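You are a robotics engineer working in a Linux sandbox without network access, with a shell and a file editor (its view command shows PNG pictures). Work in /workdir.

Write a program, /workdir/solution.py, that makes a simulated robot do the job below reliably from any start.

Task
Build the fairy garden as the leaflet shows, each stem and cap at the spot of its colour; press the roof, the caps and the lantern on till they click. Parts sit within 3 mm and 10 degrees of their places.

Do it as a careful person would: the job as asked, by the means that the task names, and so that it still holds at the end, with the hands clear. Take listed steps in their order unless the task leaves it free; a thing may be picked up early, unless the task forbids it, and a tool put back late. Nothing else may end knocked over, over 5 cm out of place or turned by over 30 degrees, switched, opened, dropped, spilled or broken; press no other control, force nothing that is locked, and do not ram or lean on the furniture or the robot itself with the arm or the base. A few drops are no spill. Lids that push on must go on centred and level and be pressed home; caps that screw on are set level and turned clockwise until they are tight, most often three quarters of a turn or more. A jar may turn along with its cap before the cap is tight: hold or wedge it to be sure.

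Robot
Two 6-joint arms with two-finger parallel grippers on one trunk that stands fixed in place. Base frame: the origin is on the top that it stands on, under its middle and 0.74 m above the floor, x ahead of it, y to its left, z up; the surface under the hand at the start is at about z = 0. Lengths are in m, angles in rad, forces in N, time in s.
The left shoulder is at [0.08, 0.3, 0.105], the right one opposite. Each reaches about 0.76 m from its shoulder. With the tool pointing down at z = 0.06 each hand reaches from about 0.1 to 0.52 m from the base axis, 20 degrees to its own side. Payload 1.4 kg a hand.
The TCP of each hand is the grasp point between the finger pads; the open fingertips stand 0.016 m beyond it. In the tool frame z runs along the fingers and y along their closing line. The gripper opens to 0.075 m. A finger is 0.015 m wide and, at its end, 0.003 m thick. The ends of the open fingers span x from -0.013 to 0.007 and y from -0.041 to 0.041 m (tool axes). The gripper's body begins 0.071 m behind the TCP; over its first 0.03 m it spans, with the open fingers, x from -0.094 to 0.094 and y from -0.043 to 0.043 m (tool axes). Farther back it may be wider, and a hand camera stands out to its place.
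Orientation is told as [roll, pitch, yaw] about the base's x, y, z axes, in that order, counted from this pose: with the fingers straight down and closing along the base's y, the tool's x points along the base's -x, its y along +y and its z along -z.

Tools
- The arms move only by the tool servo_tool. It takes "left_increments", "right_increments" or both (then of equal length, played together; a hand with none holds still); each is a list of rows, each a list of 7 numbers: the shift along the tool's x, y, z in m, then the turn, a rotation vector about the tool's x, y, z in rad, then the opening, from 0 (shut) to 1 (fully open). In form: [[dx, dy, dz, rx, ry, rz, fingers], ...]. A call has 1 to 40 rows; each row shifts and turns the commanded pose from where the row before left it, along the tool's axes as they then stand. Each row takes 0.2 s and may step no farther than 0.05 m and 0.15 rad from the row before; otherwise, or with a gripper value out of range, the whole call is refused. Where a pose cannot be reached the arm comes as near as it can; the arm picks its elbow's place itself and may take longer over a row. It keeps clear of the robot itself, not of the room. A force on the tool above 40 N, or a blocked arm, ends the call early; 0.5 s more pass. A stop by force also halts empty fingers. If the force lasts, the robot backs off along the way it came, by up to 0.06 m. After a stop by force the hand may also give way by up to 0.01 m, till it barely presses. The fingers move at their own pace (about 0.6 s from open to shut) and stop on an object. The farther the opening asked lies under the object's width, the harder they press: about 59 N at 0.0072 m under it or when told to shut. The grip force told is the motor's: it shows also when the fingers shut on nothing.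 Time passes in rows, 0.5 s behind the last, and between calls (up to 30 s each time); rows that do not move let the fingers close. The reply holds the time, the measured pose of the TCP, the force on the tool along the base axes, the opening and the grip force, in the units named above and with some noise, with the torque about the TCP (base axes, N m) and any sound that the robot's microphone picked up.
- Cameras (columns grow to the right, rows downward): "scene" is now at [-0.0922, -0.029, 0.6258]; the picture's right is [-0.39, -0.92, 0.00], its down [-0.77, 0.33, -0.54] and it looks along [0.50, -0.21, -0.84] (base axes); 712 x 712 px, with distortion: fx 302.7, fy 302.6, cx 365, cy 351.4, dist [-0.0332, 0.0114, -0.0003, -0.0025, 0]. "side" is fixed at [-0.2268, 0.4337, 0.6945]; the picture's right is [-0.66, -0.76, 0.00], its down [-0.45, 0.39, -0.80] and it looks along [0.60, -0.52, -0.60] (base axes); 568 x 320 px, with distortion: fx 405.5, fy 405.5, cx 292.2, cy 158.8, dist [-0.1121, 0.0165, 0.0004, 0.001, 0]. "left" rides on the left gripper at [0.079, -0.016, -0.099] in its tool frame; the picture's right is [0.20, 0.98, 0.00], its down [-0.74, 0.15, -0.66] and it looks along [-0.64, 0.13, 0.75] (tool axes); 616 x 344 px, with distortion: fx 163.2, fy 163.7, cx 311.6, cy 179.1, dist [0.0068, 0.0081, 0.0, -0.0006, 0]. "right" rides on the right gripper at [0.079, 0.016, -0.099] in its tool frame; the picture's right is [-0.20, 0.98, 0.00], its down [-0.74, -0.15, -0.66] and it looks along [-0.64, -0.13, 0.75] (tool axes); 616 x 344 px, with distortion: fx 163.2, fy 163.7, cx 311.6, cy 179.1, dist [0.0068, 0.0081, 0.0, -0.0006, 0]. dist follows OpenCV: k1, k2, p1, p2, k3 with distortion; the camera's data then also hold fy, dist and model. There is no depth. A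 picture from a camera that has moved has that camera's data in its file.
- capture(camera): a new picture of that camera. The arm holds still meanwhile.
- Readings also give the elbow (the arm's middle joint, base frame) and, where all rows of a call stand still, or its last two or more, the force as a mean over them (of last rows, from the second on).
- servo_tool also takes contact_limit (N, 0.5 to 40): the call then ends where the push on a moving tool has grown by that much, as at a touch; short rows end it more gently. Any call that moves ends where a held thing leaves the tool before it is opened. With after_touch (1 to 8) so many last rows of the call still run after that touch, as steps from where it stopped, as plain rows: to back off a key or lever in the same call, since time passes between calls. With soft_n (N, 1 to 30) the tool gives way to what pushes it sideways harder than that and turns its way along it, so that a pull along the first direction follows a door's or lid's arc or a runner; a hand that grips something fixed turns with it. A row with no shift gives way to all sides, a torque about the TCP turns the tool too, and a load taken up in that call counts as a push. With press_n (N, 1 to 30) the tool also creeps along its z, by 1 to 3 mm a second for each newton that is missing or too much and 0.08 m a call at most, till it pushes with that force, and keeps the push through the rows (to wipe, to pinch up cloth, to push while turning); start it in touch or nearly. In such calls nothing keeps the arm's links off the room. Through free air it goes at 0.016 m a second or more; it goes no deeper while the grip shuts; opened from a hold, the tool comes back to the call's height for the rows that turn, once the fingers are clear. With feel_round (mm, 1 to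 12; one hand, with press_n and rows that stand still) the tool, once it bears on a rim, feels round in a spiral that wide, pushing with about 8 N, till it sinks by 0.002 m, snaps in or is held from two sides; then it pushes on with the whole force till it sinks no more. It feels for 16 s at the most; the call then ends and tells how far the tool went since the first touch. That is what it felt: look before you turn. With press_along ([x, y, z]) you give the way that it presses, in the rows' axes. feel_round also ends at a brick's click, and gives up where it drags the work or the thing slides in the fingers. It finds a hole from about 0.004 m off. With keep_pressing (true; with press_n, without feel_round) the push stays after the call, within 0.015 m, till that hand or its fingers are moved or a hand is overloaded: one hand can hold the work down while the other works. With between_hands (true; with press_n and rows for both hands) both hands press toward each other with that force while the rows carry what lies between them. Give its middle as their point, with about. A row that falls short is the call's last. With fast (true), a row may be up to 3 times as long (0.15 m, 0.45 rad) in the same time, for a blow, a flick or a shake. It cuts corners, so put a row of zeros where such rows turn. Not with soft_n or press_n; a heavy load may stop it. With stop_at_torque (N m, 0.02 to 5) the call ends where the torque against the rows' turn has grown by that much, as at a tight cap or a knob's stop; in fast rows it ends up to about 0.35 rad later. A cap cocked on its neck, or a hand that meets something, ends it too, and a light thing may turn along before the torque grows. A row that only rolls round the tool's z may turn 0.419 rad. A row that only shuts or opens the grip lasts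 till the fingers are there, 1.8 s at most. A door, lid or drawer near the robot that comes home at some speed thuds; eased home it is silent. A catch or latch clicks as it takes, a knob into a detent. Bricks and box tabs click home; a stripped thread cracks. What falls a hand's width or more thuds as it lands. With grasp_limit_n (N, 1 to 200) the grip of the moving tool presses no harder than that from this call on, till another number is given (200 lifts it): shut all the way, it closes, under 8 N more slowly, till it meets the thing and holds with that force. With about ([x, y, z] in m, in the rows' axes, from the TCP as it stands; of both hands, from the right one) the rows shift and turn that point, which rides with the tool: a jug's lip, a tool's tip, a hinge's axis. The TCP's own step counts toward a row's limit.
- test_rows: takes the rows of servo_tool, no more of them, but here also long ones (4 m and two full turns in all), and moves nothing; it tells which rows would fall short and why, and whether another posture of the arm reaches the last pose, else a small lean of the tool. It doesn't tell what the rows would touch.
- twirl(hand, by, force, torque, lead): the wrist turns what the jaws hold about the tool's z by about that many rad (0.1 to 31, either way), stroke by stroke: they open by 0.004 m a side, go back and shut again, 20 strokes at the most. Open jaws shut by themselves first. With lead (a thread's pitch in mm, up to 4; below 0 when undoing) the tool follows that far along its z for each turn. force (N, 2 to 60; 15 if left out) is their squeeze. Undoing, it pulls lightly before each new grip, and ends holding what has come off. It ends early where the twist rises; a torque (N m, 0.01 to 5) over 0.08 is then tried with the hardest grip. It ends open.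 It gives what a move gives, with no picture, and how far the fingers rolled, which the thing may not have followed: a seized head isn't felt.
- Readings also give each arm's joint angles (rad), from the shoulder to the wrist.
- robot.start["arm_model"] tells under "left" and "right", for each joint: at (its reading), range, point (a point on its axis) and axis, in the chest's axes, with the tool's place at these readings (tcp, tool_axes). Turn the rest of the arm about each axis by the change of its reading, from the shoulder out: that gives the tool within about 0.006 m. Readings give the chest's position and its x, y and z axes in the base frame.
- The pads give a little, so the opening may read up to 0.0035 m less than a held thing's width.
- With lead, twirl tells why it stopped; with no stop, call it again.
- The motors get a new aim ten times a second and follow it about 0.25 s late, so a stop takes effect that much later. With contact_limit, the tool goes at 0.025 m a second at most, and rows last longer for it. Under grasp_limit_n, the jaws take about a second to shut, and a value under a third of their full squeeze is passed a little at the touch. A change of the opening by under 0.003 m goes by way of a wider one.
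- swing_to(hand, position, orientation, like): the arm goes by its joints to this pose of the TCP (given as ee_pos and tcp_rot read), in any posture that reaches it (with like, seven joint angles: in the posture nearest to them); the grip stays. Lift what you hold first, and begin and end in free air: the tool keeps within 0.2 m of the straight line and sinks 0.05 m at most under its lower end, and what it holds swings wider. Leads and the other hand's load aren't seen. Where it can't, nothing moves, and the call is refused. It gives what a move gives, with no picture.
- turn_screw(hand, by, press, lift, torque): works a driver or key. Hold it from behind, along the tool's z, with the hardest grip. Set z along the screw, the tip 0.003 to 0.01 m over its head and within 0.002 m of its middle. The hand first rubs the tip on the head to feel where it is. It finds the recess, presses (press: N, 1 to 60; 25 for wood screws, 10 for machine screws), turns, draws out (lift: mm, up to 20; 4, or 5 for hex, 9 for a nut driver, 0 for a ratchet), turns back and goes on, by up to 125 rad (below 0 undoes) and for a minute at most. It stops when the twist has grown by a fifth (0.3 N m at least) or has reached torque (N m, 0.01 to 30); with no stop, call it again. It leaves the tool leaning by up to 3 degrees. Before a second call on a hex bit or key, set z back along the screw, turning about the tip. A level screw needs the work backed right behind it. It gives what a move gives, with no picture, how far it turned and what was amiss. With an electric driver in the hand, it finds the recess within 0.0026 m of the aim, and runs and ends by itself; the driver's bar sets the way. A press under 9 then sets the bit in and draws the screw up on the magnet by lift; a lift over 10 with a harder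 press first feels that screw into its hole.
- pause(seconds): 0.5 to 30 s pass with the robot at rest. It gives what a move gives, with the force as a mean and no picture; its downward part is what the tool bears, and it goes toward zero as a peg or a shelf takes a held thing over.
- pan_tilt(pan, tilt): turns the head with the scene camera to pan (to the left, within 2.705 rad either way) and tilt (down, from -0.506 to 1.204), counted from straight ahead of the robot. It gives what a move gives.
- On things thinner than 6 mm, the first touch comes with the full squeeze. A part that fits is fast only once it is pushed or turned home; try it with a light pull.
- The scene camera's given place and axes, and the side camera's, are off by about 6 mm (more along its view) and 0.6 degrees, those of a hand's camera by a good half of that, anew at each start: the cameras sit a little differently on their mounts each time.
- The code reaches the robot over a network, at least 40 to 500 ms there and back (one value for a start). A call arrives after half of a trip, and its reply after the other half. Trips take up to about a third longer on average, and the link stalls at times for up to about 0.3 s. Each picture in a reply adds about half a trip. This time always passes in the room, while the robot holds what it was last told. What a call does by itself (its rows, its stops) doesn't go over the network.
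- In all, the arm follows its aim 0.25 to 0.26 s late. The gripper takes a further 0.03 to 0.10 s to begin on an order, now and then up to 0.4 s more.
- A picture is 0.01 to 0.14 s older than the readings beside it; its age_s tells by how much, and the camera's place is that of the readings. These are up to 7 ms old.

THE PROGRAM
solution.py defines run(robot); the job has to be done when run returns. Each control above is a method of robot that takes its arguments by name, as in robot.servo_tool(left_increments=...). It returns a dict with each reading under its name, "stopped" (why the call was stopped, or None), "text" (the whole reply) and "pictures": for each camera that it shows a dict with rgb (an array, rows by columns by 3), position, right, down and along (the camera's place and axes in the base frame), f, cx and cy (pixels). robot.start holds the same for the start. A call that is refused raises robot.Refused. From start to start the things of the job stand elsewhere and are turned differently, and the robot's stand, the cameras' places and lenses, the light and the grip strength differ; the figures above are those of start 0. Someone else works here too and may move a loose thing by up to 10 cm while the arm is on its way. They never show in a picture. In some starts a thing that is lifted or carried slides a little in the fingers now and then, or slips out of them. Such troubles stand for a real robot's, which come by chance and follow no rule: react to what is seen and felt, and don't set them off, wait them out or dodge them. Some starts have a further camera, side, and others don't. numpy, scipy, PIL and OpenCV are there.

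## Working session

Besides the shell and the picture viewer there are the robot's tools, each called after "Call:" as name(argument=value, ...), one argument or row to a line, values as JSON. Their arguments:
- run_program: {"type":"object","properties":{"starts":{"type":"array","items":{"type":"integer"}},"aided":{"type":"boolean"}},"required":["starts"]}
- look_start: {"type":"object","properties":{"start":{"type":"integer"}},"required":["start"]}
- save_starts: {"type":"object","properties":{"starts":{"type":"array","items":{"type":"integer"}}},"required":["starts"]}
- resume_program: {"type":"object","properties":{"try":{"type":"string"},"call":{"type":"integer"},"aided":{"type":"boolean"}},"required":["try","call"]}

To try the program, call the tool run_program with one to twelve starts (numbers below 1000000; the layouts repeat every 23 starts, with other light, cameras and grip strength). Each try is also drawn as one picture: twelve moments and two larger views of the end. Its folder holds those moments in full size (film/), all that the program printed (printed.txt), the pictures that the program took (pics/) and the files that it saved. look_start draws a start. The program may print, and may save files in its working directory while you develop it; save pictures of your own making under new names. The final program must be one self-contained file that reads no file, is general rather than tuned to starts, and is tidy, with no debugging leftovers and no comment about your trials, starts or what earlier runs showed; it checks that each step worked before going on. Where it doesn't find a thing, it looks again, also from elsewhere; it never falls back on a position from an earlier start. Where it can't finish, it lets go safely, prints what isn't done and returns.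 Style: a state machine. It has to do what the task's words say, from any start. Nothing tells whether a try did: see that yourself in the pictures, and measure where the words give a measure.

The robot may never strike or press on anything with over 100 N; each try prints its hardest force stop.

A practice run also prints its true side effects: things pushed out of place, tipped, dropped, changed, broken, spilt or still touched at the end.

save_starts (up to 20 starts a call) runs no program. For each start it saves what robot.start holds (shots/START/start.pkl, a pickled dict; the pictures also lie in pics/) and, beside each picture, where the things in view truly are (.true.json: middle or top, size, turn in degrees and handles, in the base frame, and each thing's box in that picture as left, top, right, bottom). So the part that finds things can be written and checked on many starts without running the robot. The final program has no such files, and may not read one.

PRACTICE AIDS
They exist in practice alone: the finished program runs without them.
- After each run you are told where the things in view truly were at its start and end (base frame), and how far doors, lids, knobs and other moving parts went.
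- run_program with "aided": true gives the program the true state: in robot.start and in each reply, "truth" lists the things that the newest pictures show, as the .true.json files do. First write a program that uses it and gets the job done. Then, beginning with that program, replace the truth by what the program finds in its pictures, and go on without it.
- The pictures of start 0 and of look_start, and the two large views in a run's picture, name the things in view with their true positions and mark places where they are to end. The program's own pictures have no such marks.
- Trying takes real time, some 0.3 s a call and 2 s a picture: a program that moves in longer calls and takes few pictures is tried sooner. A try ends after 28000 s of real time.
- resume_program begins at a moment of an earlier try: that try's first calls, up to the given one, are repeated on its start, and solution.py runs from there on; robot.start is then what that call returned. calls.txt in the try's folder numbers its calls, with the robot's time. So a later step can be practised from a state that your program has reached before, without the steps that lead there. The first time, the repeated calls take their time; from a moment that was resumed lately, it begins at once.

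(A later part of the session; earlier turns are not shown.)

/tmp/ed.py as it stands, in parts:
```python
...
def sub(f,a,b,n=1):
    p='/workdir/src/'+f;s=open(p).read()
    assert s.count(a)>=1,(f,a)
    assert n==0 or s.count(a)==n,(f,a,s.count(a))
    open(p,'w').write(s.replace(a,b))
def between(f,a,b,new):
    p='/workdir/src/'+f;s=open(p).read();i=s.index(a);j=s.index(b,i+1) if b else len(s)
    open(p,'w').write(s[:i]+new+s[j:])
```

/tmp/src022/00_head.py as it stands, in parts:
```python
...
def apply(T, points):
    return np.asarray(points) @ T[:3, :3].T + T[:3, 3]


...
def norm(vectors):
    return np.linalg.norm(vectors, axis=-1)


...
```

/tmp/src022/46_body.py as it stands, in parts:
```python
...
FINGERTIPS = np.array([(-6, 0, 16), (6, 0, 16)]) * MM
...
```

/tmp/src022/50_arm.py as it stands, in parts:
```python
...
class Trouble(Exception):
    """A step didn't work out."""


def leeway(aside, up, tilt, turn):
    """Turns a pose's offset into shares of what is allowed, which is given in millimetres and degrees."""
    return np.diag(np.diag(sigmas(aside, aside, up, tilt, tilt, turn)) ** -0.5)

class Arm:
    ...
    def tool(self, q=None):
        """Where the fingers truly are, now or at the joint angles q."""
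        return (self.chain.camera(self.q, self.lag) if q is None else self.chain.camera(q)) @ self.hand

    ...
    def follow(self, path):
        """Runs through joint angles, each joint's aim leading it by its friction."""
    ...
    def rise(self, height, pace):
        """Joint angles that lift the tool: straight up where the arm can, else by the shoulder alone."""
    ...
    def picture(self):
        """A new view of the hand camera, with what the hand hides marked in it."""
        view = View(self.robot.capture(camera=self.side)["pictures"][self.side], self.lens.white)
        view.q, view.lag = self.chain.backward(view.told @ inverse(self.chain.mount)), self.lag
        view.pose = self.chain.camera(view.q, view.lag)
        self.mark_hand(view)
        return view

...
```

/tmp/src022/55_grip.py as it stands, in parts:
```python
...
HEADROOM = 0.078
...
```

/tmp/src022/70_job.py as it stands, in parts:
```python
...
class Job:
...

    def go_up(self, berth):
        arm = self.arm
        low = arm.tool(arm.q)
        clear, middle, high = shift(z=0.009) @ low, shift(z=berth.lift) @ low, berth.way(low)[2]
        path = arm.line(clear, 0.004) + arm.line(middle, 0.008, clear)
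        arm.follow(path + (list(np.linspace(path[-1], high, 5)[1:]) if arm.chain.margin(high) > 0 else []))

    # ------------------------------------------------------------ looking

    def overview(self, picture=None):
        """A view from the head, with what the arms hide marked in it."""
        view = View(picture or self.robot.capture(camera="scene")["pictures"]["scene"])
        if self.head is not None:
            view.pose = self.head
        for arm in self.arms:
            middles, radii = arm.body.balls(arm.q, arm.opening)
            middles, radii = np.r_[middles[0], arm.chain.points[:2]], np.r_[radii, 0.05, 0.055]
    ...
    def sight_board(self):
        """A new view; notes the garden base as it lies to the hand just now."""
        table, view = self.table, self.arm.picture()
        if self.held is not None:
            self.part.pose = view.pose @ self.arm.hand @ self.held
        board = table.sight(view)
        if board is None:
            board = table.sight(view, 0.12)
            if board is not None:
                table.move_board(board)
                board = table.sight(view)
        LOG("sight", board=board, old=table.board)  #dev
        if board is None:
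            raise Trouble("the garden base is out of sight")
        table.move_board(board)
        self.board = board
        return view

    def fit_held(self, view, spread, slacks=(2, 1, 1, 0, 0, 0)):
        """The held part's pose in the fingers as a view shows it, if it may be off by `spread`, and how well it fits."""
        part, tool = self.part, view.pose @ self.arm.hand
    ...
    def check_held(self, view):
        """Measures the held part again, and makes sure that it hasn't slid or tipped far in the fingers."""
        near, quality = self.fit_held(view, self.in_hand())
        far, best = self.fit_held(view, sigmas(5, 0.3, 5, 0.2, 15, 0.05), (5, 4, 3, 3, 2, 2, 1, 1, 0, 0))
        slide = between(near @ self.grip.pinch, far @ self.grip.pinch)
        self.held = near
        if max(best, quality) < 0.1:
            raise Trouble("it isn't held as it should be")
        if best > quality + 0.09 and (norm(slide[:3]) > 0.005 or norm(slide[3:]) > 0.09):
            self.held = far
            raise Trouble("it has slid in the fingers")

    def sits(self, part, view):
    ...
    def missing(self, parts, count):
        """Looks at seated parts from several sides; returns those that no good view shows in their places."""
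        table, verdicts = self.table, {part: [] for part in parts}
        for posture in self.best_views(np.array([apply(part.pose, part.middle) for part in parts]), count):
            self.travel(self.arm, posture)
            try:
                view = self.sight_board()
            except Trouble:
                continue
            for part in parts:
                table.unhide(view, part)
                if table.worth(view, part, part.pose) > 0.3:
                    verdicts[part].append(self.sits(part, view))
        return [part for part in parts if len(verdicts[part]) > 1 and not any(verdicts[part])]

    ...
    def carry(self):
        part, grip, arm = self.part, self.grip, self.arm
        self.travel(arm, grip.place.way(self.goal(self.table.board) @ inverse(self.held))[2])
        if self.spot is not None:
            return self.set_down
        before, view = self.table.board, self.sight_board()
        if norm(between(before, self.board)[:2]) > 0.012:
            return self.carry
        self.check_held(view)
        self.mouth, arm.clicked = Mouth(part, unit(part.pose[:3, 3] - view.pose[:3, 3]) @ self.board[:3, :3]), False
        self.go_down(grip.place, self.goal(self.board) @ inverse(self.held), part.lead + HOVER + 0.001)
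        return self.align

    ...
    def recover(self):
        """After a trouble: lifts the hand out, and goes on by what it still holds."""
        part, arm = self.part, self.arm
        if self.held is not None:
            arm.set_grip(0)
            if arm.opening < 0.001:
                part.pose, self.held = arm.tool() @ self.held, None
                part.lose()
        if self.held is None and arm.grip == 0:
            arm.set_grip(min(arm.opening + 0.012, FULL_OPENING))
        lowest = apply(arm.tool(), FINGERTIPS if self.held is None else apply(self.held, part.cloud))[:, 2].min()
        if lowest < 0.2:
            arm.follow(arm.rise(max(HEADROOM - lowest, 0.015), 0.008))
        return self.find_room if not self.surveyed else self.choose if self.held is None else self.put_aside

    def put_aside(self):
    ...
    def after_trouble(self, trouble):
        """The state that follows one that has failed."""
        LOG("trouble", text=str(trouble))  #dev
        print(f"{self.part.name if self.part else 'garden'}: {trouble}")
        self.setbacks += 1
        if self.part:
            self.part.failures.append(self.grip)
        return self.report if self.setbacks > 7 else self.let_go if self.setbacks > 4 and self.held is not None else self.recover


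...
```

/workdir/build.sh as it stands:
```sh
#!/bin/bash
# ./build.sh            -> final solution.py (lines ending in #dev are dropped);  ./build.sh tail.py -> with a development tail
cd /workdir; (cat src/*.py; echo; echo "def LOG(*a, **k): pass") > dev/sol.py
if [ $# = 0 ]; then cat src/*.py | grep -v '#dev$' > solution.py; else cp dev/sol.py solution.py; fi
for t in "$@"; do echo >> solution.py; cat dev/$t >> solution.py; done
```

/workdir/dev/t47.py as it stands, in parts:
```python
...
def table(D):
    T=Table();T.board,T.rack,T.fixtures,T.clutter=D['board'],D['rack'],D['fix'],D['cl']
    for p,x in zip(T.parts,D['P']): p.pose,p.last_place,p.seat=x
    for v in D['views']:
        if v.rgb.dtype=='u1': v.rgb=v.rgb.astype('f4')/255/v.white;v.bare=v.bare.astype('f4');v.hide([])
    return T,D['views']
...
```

```bash
cd /workdir && cat src/60_table.py
```

```text
# ---------------------------------------------------------------- what is known of the table

class Table:
    """The garden base, the parts and the obstacles round them."""

    def __init__(self):
        self.steps = kit()
        self.parts = sum(self.steps, [])
        self.board = self.rack = None
        self.fixtures, self.clutter = {}, []

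    def find_board(self, view):
        """Finds the garden base in a view from the head."""
        board, score = search_board(view, flat(0.3, -0.1, -np.pi / 2), 0.4, np.radians(np.arange(-44, 45, 4)))
        if score > 0.35:
            self.move_board(board)
        return score > 0.35

    def take_as_crowded(self):
        """All round the garden base counts as taken until it has been looked at; the far left always does."""
        self.clutter = [Solid(shift(0.4), 0.4, 1, 0, 0.045)] + [
            Solid(self.board @ shift(side * 0.7), half, 0.6, 0, top) for side in (-1, 1) for half, top in ((0.55, 0.07), (0.35, 0.12))]
        self.fixtures["far left"] = Solid(shift(0.48, self.board[1, 3] + 0.67) @ LEAFLET_LEAN @ shift(0.1), 0.25, 0.3, 0, 0, -0.2)

    def place_wall(self, views, refine=False):
        ys = self.board[1, 3] - np.arange(0.2, 0.8, 0.002)
        if refine and "wall" in self.fixtures:
            ys = self.fixtures["wall"].pose[1, 3] + np.arange(0.175, 0.225, 0.001)
        wall = find_wall(views, ys)
        if wall is not None:
            self.fixtures["wall"] = Solid(wall @ shift(y=-0.2), 1, 0.206, 0, 1)

    def place_leaflet(self, view):
        leaflet = find_leaflet(view, self.board)
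        if leaflet is not None:
            self.fixtures["leaflet"] = Solid(leaflet @ LEAFLET_LEAN @ shift(0.1), 0.205, 0.215, 0, 0.006, -0.2)

    def register(self, view):
        """Sets a view from the head right by the garden base in it, unless that has been moved."""
        self.unhide(view)
        board, _ = search_board(view, self.board, 0.12, np.arange(-6, 7) * 0.025)
        T, _, matched, _ = fit_edges(view, inverse(view.pose) @ board, BOARD_EDGES, sigmas(10, 10, 6, 0.6, 0.6, 2), (4, 3, 2, 2), view.free)
        if matched > 60 and norm(between(self.board, board)[:3]) > 0.04:
            self.move_board(board)
        elif matched > 60:
            view.pose = self.board @ inverse(T)

    def move_board(self, board):
        self.board = levelled(board)
        for part in self.parts:
            if part.seat is not None:
                part.pose = self.board @ part.seat

    def known(self, without=()):
        """The solids of everything that has been recognised."""
        solids = [*ROBOT_BODY, *self.fixtures.values(), Solid(self.board, *BOARD_HALF * MM, 0, LAWN * MM)]
        solids += [] if self.rack is None else [Solid(self.rack, *RACK_HALF, 0, RACK_TOP)]
        return solids + [solid for part in self.parts if part.pose is not None and part not in without
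                         for solid in part.solids(part.pose)]

    def sight(self, view, reach=0.0):
        """The garden base's pose as a view shows it, or None; with `reach` it is sought that far round its place."""
        self.unhide(view)
        board = self.board
        if reach:
            board, _ = search_board(view, board, reach, np.arange(-3, 3.1) * reach)
        T, spread, matched, shown = fit_edges(view, inverse(view.pose) @ board, BOARD_EDGES,
                                              sigmas(10, 10, 10, 3, 3, 3) if reach else sigmas(3, 3, 1.5, 0.4, 0.4, 1),
                                              (8, 8, 4, 2, 2) if reach else (5, 2, 2), view.free)
        return view.pose @ T if matched > max(60, 0.6 * shown) and np.trace(spread[:3, :3]) < MM ** 2 else None

    def unhide(self, view, part=None, clouds=()):
        """Marks in a view what all the parts but one hide, and what further clouds of points do."""
        view.hide([*POST, *clouds, *(apply(each.pose, each.cloud) for each in self.parts if each.pose is not None and each is not part)])

    @staticmethod
    def worth(view, part, T):
        """How well a view shows a part at T, from 0 to about 1."""
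        points = apply(inverse(view.pose) @ T, part.cloud)
        away = norm(points.mean(0))
        shown = (sample(view.depth, view.pixels(points)) > points[:, 2].clip(0.03)).mean()
        return shown ** 2 * view.focal[0] / 800 / max(away, 0.2) * np.sqrt(view.pose[2, 3] / away)

    @staticmethod
    def floor(T):
        """The height under which a part that stands at T is hidden in a slot."""
        foot = T[2, 3] * (tilt_of(T) < 0.1)
        return RACK_TOP if 0.003 < foot < 0.009 else LAWN * MM if 0.009 < foot < 0.017 else -1.0

    def slot(self, T):
        """The rack's slot in which a part at T stands, or None."""
        if self.rack is None or self.floor(T) != RACK_TOP:
            return None
        slot = min((self.rack @ each for each in RACK_SLOTS), key=lambda each: norm(each[:3, 3] - T[:3, 3]))
        return slot if slot[:3, 0] @ T[:3, 0] > 0 else slot @ flat(0, 0, np.pi)

    @staticmethod
    def filled(slot, view):
        """Below 0 where a view shows bare wood round a slot of the rack, above 0 where something covers it."""
        span = np.linspace(-1, 1, 9)
        red, _, blue = plan_view(view, slot, 0.01 * span, 0.004 * span, RACK_TOP - RACK_FLOOR, view.rgb).mean((0, 1))
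        return np.clip(3 * (blue - 0.8 * red) / (red + 0.01), -0.5, 0.3)

    def best_for(self, part, views, T):
        """The few views that show a part at T best."""
        worths = np.array([self.worth(view, part, T) for view in views])
        return [views[i] for i in np.argsort(worths)[-3:] if worths[i] >= 0.2 * worths.max()]

    def match(self, part, views, T):
        """Fits a part that rests about at T to the views: its pose and how well it fits. In the rack it may lean."""
        views, slot, floor = self.best_for(part, views, T), self.slot(T), self.floor(T)
        if slot is not None:
            pivot = shift(z=(RACK_TOP - RACK_FLOOR) / 2)
            spread = spread_about(pivot, sigmas(1.2, 1.2, 0, 4, 0, 0.4))
            T, quality = best_fit(fit_shape([view], part.shape, slot, spread, (4, 3, 2, 1, 1, 0), floor) for view in views)
            return flat(*(T @ pivot)[:2, 3], yaw_of(T), RACK_FLOOR), quality / part.usual_fit + self.filled(slot, views[-1])
        rest = inverse(levelled(T @ shift(*part.middle))) @ T
        spread = spread_about(inverse(rest), sigmas(10, 10, 0.5, 0, 0, 12 * (part.flat_sided or 0.1 < tilt_of(T) < 3)))
        for slacks in ((5, 3, 2, 1) if part.radius > 0.025 or tilt_of(T) > 0.1 else (3, 2, 1), (1, 1, 0)):
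            fitted, quality = fit_shape(views, part.shape, T, spread, slacks, floor)
            T = levelled(fitted @ inverse(rest)) @ rest
            if quality < 0.05:
                break
        return T, quality / part.usual_fit

    @staticmethod
    def match_turn(part, view, T):
        """Turns a part that is round but for its windows till they are where a view shows them: its pose and how well it fits."""
        span = {"upper storey": 60, "lantern": 30}.get(part.name, 180)
        poses = [T @ flat(0, 0, turn) for turn in np.radians(np.arange(-span, span, 6))]
        costs = [np.subtract(*compare(view, part.shape, each, 0)[2:]) for each in poses]
        T, quality = fit_shape([view], part.shape, poses[np.argmin(costs)], sigmas(1, 1, np.sin(tilt_of(T)), 0, 0, 5), (1, 0, 0))
        return T, quality / part.usual_fit

    def match_stance(self, part, view):
        """Makes out which way round a part is: by its windows and, if it may have fallen, end for end."""
        self.unhide(view, part)
        fits = [(part.pose, 0)]
        if part.last_place is not None and part.rests[-1] > 3:
            fits = [self.match(part, [view], T) for T in (part.pose, part.flipped())]
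        turned = [self.match_turn(part, view, T) for T, _ in fits] if part.period and not part.flat_sided else fits
        scores = [quality - 0.008 * tilt_of(T) for T, quality in turned]
        lead = part.sureness + scores[0] - scores[-1]
        LOG("stance", name=part.name, fits=turned)  #dev
        best, part.sureness = int(lead < 0), abs(lead) + 0.02
        part.pose = (turned if tilt_of(fits[best][0]) < 0.1 else fits)[best][0]

    def fit_rack(self, views, T):
        unseen = [part for part in self.parts if part.racked and part.pose is None]
        for slacks in ((5, 5, 3, 2), (2, 1, 1, 0)):
            for view in views:
                self.unhide(view, clouds=[apply(T @ slot, part.cloud) for slot in RACK_SLOTS for part in unseen[:2]])
            T, quality = fit_shape(views, RACK, T, sigmas(5, 5, 0, 0, 0, 3), slacks)
        return T, quality

    def find_rack(self, search, unseen):
        """Of the things that look like the rack, takes the one in which its missing parts show best."""
        found = [(None, -np.inf)]
        for number, T in enumerate(search.racks()):
            self.rack, quality = self.fit_rack(self.best_for(unseen[0], search.views, T), T)
            for view in search.views:
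                self.unhide(view)
            fits = sorted(max(self.match(part, search.views, self.rack @ slot)[1] for part in unseen[:2]) for slot in RACK_SLOTS)
            found.append((self.rack, quality + sum(fits[-len(unseen):]) - 0.3 * number))
        self.rack, _ = best_fit(found)

    def match_rack(self, views):
        """Fits the rack to the views; what stands in it goes along, or is lost with it."""
        T, quality = self.fit_rack(views, self.rack)
        if quality < 0.45:
            T, quality = best_fit([(T, quality)] + [self.fit_rack(views, self.rack @ shift(*side)) for side in 0.012 * circle(4)])
        LOG("rack", quality=quality, T=T)  #dev
        for part in self.parts:
            if part.pose is not None and self.slot(part.pose) is not None:
                part.pose = T @ inverse(self.rack) @ part.pose
                if quality < 0.15:
                    part.lose()
        self.rack = T if quality >= 0.15 else None

    def review(self, view, wanted):
        """Brings a loose part and those round it up to date. Returns whether all of them are still there."""
        place, known = wanted.pose[:3, 3], [part for part in self.parts if part.pose is not None]
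        if self.slot(wanted.pose) is not None:
            self.match_rack([view])
        for part in known:
            if part.pose is not None and part.seat is None and norm(part.pose[:3, 3] - place) < 0.13:
                self.unhide(view, part)
                if self.worth(view, part, part.pose) > (0.15 if part is wanted else 0.4):
                    T, quality = self.match(part, [view], part.pose)
                    if quality < 0.55:
                        T, quality = best_fit([(T, quality)] + [self.match(part, [view], shift(*side) @ part.pose)
                                                                for side in 0.007 * circle(6)])
                    LOG("review", name=part.name, quality=quality, old=part.pose, T=T, worth=self.worth(view, part, part.pose))  #dev
                    if quality > 0.55:
                        part.pose = T
                    elif quality < 0.3:
                        part.lose()
        return all(part.pose is not None for part in known)

    def guesses(self, search, part, areas, count):
        """Poses worth trying for a part; one that has been lost may have fallen over, or onto the lawn or the rack."""
        guesses, lost = [], part.last_place is not None
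        if part.racked and self.rack is not None:
            guesses = [self.rack @ slot for slot in RACK_SLOTS]
        for angle in part.rests if lost else [] if guesses else [0]:
            rest, round_from_above = part.tipped(angle), not part.flat_sided and not 0 < abs(angle) < 3
            yaws = np.radians([-90] if round_from_above else np.arange(-90, 270 if angle else 90, 30))
            sides = np.r_[[(0, 0)], 0.006 * circle(4)][:5 if count > 1 and round_from_above else 1]
            for ground, allowed in areas if lost else areas[:1]:
                places = search.candidates(part.paints, apply(rest, part.cloud), ground, allowed, count * (1 if lost else 3))
                guesses += [flat(*place[:2] + side, yaw, ground) @ rest for place in places for yaw in yaws for side in sides]
        return guesses

    def share_out(self, found, least):
        """Gives the missing parts the places that suit them best as a whole, one part to a place."""
        taken = [apply(part.pose, part.middle) for part in self.parts if part.pose is not None]
        places = []
        for quality, T, middle, name in sorted(found, key=lambda each: -each[0]):
            if quality > 0.4 and all(norm(middle - other) > 0.02 for other in taken):
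                fits = next((fits for other, fits in places if norm(middle - other) < 0.02), None)
                if fits is None:
                    places.append((middle, {name: (quality, T)}))
                else:
                    fits.setdefault(name, (quality, T))
        missing = [part for part in self.parts if part.pose is None]
        gains = np.reshape([[fits.get(part.name, [0.4])[0] for _, fits in places] for part in missing], (len(missing), len(places)))
        for i, k in zip(*linear_sum_assignment(gains, maximize=True)):
            if gains[i, k] > least:
                T = missing[i].pose = places[k][1][missing[i].name][1]
                self.clutter = [solid for solid in self.clutter if solid.distance(T[:3, 3] + 0.005 * UP) > 0.005]
                LOG("found", name=missing[i].name, quality=gains[i, k], T=T)  #dev

    def find_parts(self, views, everywhere=True):
        """Seeks the parts whose places aren't known, the surest first: round their last places, or all round the garden base."""
        for view in views:
            self.unhide(view)
        search = Search(views, self.board)
        unseen = [part for part in self.parts if part.racked and part.pose is None]
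        if unseen and self.rack is None or len(unseen) == len(RACK_SLOTS):
            self.find_rack(search, unseen)
        if self.rack is not None and unseen:
            self.match_rack(self.best_for(unseen[0], views, self.rack))
        trays = [solid for solid in search.strangers(search.clear_of(self.known(), 0.016)) if solid.half[:2].min() > 0.06]
        tops = [(top, ~search.clear_of([Solid(T, *half, 0, 1)], 0))
                for T, half, top in ((self.board, BOARD_HALF * MM, LAWN * MM), (self.rack, RACK_HALF, RACK_TOP)) if T is not None]
        workplace = (search.places[..., 1] < self.board[1, 3] + 0.37) & everywhere
        for least, count in ((0.8, 1), (0.65, 2), (0.45, 4)):
            for view in views:
                self.unhide(view)
            search.weigh()
            bare, found = search.clear_of(self.known() + trays[:len(trays) * (least > 0.5)], 0.006), []
            for part in {part.name: part for part in self.parts if part.pose is None}.values():
                near = workplace | (part.last_place is not None and norm(search.places - part.last_place) < 0.16)
                for guess in self.guesses(search, part, [(ground, area & near) for ground, area in [(0, bare), *tops]], count):
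                    T, quality = self.match(part, views, guess)
                    found.append((quality * part.trust(T), T, apply(T, part.middle), part.name))
            self.share_out(found, least)
        if everywhere:
            self.clutter = search.strangers(search.clear_of(self.known(), 0.016) & search.clear_of(KEPT_CLEAR, 0.06))

    def free_spots(self, part):
        """Places on the table with room round them, the roomiest first."""
        x, y = np.mgrid[0.14:0.5:0.02, -0.34:0.35:0.02].reshape(2, -1)
        places, spots = np.c_[x, y + self.board[1, 3], 0.005 + 0 * x], []
        room = np.min([solid.distance(places) for solid in self.known([part]) + self.clutter], 0) - part.radius
        ease = np.where(room > 0.015, np.minimum(room, 0.05) - 0.2 * abs(x - 0.33), -np.inf)
        while np.isfinite(ease.max()):
            spots.append(places[ease.argmax(), :2])
            ease[norm(places[:, :2] - spots[-1]) < 0.07] = -np.inf
        return spots
```

```bash
cd /tmp && cat > e1.py <<'EOF'
from ed import *
sub('50_arm.py','''    """A step didn't work out."""
''','''    """A step didn't work out."""


class Shifted(Trouble):
    """The garden base has been moved under a part on its way there."""
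''')
sub('70_job.py','''        table, view = self.table, self.arm.picture()
        if self.held is not None:
            self.part.pose''','''        table, before, view = self.table, self.table.board, self.arm.picture()
        if self.held is not None:
            self.part.pose''')
sub('70_job.py','''        self.board = board
        return view
''','''        self.board = board
        if self.held is not None and norm(between(before, board)[:2]) > 0.012:
            raise Shifted("the garden base has moved")
        return view
''')
sub('70_job.py','''        before, view = self.table.board, self.sight_board()
        if norm(between(before, self.board)[:2]) > 0.012:
            return self.carry
        self.check_held(view)
''','''        view = self.sight_board()
        self.check_held(view)
''')
sub('70_job.py','''        self.held = near
        if max(best, quality) < 0.1:
            raise Trouble("it isn't held as it should be")
        if best > quality + 0.09 and (norm(slide[:3]) > 0.005 or norm(slide[3:]) > 0.09):
            self.held = far
            raise Trouble("it has slid in the fingers")
''','''        self.held = far if best > quality + 0.14 else near
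        if max(best, quality) < 0.1:
            raise Trouble("it isn't held as it should be")
        if self.held is far and (norm(slide[:3]) > 0.005 or norm(slide[3:]) > 0.09):
            raise Trouble("it has slid in the fingers")
''')
sub('70_job.py','''        lowest = apply(arm.tool(), FINGERTIPS if self.held is None else apply(self.held, part.cloud))[:, 2].min()
        if lowest < 0.2:
            arm.follow(arm.rise(max(HEADROOM - lowest, 0.015), 0.008))
        return self.find_room if not self.surveyed else self.choose if self.held is None else self.put_aside
''','''        self.lift_out()
        return self.find_room if not self.surveyed else self.choose if self.held is None else self.put_aside

    def follow_board(self):
        self.lift_out()
        return self.carry
''')
sub('70_job.py','''    # ------------------------------------------------------------ looking
''','''    def lift_out(self):
        """Lifts the hand, with what it holds, over all that stands about."""
        arm = self.arm
        lowest = apply(arm.tool(), FINGERTIPS if self.held is None else apply(self.held, self.part.cloud))[:, 2].min()
        if lowest < 0.2:
            arm.follow(arm.rise(max(HEADROOM - lowest, 0.015), 0.008))

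    # ------------------------------------------------------------ looking
''')
sub('70_job.py','''        return self.report if self.setbacks > 7 else self.let_go if self.setbacks > 4 and self.held is not None else self.recover
''','''        if self.setbacks > 7:
            return self.report
        if self.setbacks > 4 and self.held is not None:
            return self.let_go
        return self.follow_board if isinstance(trouble, Shifted) else self.recover
''')
EOF
python3 e1.py; cd /workdir; cat dev/rec.py; cat dev/lg.py; cat dev/mv.py
```

```text
# dev tail: records every call (without pixels) so that a try can be replayed offline
import pickle as _pk,time as _tm,traceback as _tb
_run=run;_CAP=2300
class Recorder:
    def __init__(s,robot):
        s.r=robot;s.start=robot.start;s.Refused=robot.Refused;s.f=open('rec.pkl','wb');s.n=0;s.put('start',{},robot.start)
    def put(s,name,kw,r):
        r=dict(r);r['pictures']={k:{a:b for a,b in p.items() if a!='rgb'} for k,p in (r.get('pictures') or {}).items()}
        _pk.dump((s.n,name,kw,r),s.f);s.f.flush();s.n+=1
        if r.get('clock',0)>_CAP: raise TimeoutError()
    def __getattr__(s,name):
        def f(**kw):
            try: r=getattr(s.r,name)(**kw)
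            except s.Refused as e: s.put(name,kw,dict(refused=str(e),text=str(e),stopped=None));raise
            s.put(name,kw,r);return r
        return f
def LOG(tag,**k): _pk.dump(dict(k,tag=tag,call=_R.n-1),_L);_L.flush()
def run(robot):
    globals()['_L']=open('log.pkl','wb')
    t=_tm.process_time();R=Recorder(robot);globals()['_R']=R
    try: _run(R)
    except TimeoutError: print('cap')
    except Exception: print(_tb.format_exc()[-500:])
    print('cpu %.0f calls %d'%(_tm.process_time()-t,R.n))
from ld import *
import sys,re
def log(d):
    f=open(d+'/log.pkl','rb');out=[]
    while 1:
        try: out.append(pickle.load(f))
        except Exception: return out
def mm(A,B):
    v=between(A,B);return '(%.1f %.1f %.1f|%.1f %.1f %.1f)'%(*v[:3]*1000,*np.degrees(v[3:]))
def rd(s): return sorted(glob.glob(f'/workdir/runs/*{s}' if '_' in str(s) else f'/workdir/runs/*_start{s}'))[-1]
def show(d,only=None):
    out='';name=None
    for e in log(d):
        t=e['tag']
        if t=='state': name=e['name'];st=e['state']
        if only and not any(o in str(name) for o in only): continue
        if t=='grip':
            H=e['hold'];out+=f"\n{e['call']} {e['name']} {e['side'][0]} s{e['score']:.0f} p{np.arcsin(H[2,0]):.2f} t{np.degrees(np.arctan2(-H[0,1],H[1,1])):.0f} r{e['rooms'][0]*1e3:.0f}/{e['rooms'][1]*1e3:.0f}"+(' STOP' if e['spot'] is not None else '')
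        if t=='review' and (e['quality']<.55 or norm(e['T'][:3,3]-e['old'][:3,3])>.005): out+=f" [rev {e['name']} q{e['quality']:.2f} {norm(e['T'][:3,3]-e['old'][:3,3])*1000:.0f}mm]"
        if t=='grasp' and only: out+=f" G o{e['opening']*1000:.1f}"+mm(e['old'],e['tool'])
        if t=='measure' and only: out+=f" {'L' if e.get('loose') else 'M'}{e['call']} q{e['quality']:.2f}"+mm(e['old']@e['pinch'],e['T']@e['pinch'])
        if t=='probe': out+=f" {e['sunk']*1000:.1f}"+('<%.1f,%.1f>'%tuple(e['landing'][:2]*1000) if only else '')
        if t=='touch' and only: out+="t(%.1f %.1f %.1f)"%tuple((e['at']-e['lead']*UP)*1000)+f"c{e['chance']:.1f}"
        if t=='press': out+=f" F{e['asked']}/{e['at'][2]*1000:.1f}"+('C' if e['clicked'] else '')
        if t=='seated' and (only or norm(e['at'])>.003 or e.get('chance',1)<.9): out+=" S(%.1f %.1f %.1f)"%tuple(e['at']*1000)+f"c{e.get('chance',0):.1f}"
        if t=='verify' and (only or e['quality']<.6 or norm(between(e['old'],e['T'])[:3])>.002): out+=f" V q{e['quality']:.2f}"+mm(e['old'],e['T'])
        if t=='trouble': out+=f" !{e['call']} {st} {e['text'][:20]}"
    print(d[-12:],out if only else out.replace('\n',' | '))
def source(d,own=True):
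    t=open(d+'/solution.py').read().split('# dev tail');src=t[0] if own else open('/workdir/dev/sol.py').read()
    return src+''.join('#'+x.replace("os.getcwd()",repr(d)) for x in t[2:])
def replay(d,hook,stop=None,own=True):
    """runs the try's own program on its recording; hook(tag,data,locals,call)"""
    import types
    m=types.ModuleType('m');src=source(d,own);exec(compile(src,'m','exec'),m.__dict__)
    R=Replay(d,stop,strict=True);m.print=lambda *a:None
    m.LOG=lambda tag,**k:hook(tag,k,sys._getframe(1).f_locals,R.n-1)
    try: m.run(R)
    except End: pass
from ov import overlay
def label(im,t):
    im=np.ascontiguousarray(np.clip(im,0,255).astype('u1'));cv2.putText(im,str(t),(2,12),0,.42,(255,255,0));return im
if __name__=='__main__':
    for s in sys.argv[1].split(','): show(rd(s),sys.argv[2:])
from lg import *
def moves(d):
    last={};out=[]
    for n,nm,kw,r in records(d):
        T=r.get('truth') or []
        if nm not in('capture','start'): continue
        for x in T:
            if x['name'] in('picket fence','toadstool cap'): continue
            if x['name'] in last:
                m,y=last[x['name']];g=norm(np.subtract(x['centre'],y['centre']))
                if g>.004 and max(x['foot_top_z'][0],y['foot_top_z'][0])<.007: out.append(f"{x['name']} {m}-{n} {g*1000:.0f}mm yaw{x['yaw']-y['yaw']:.0f} tilt{x['tilt']}")
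            last[x['name']]=n,x
    return out
if __name__=='__main__':
    for d in sorted(glob.glob(f'../runs/{sys.argv[1]}_*')): print(d[8:],moves(d)[:14])
```

```bash
cd /workdir && ./build.sh rec.py && python3 -c "import solution" && ls runs/022_start173 && cat runs/022_start173/printed.txt && df -h . | tail -1 && du -sh runs
```

```text
calls.txt
film
film.png
log.pkl
pics
printed.txt
rec.pkl
solution.py
door: it has slid in the fingers
door: it doesn't go in
the garden is built
cpu 31 calls 884
/dev/vda        252G  9.4G   72G  12% /
5.1G	runs
```

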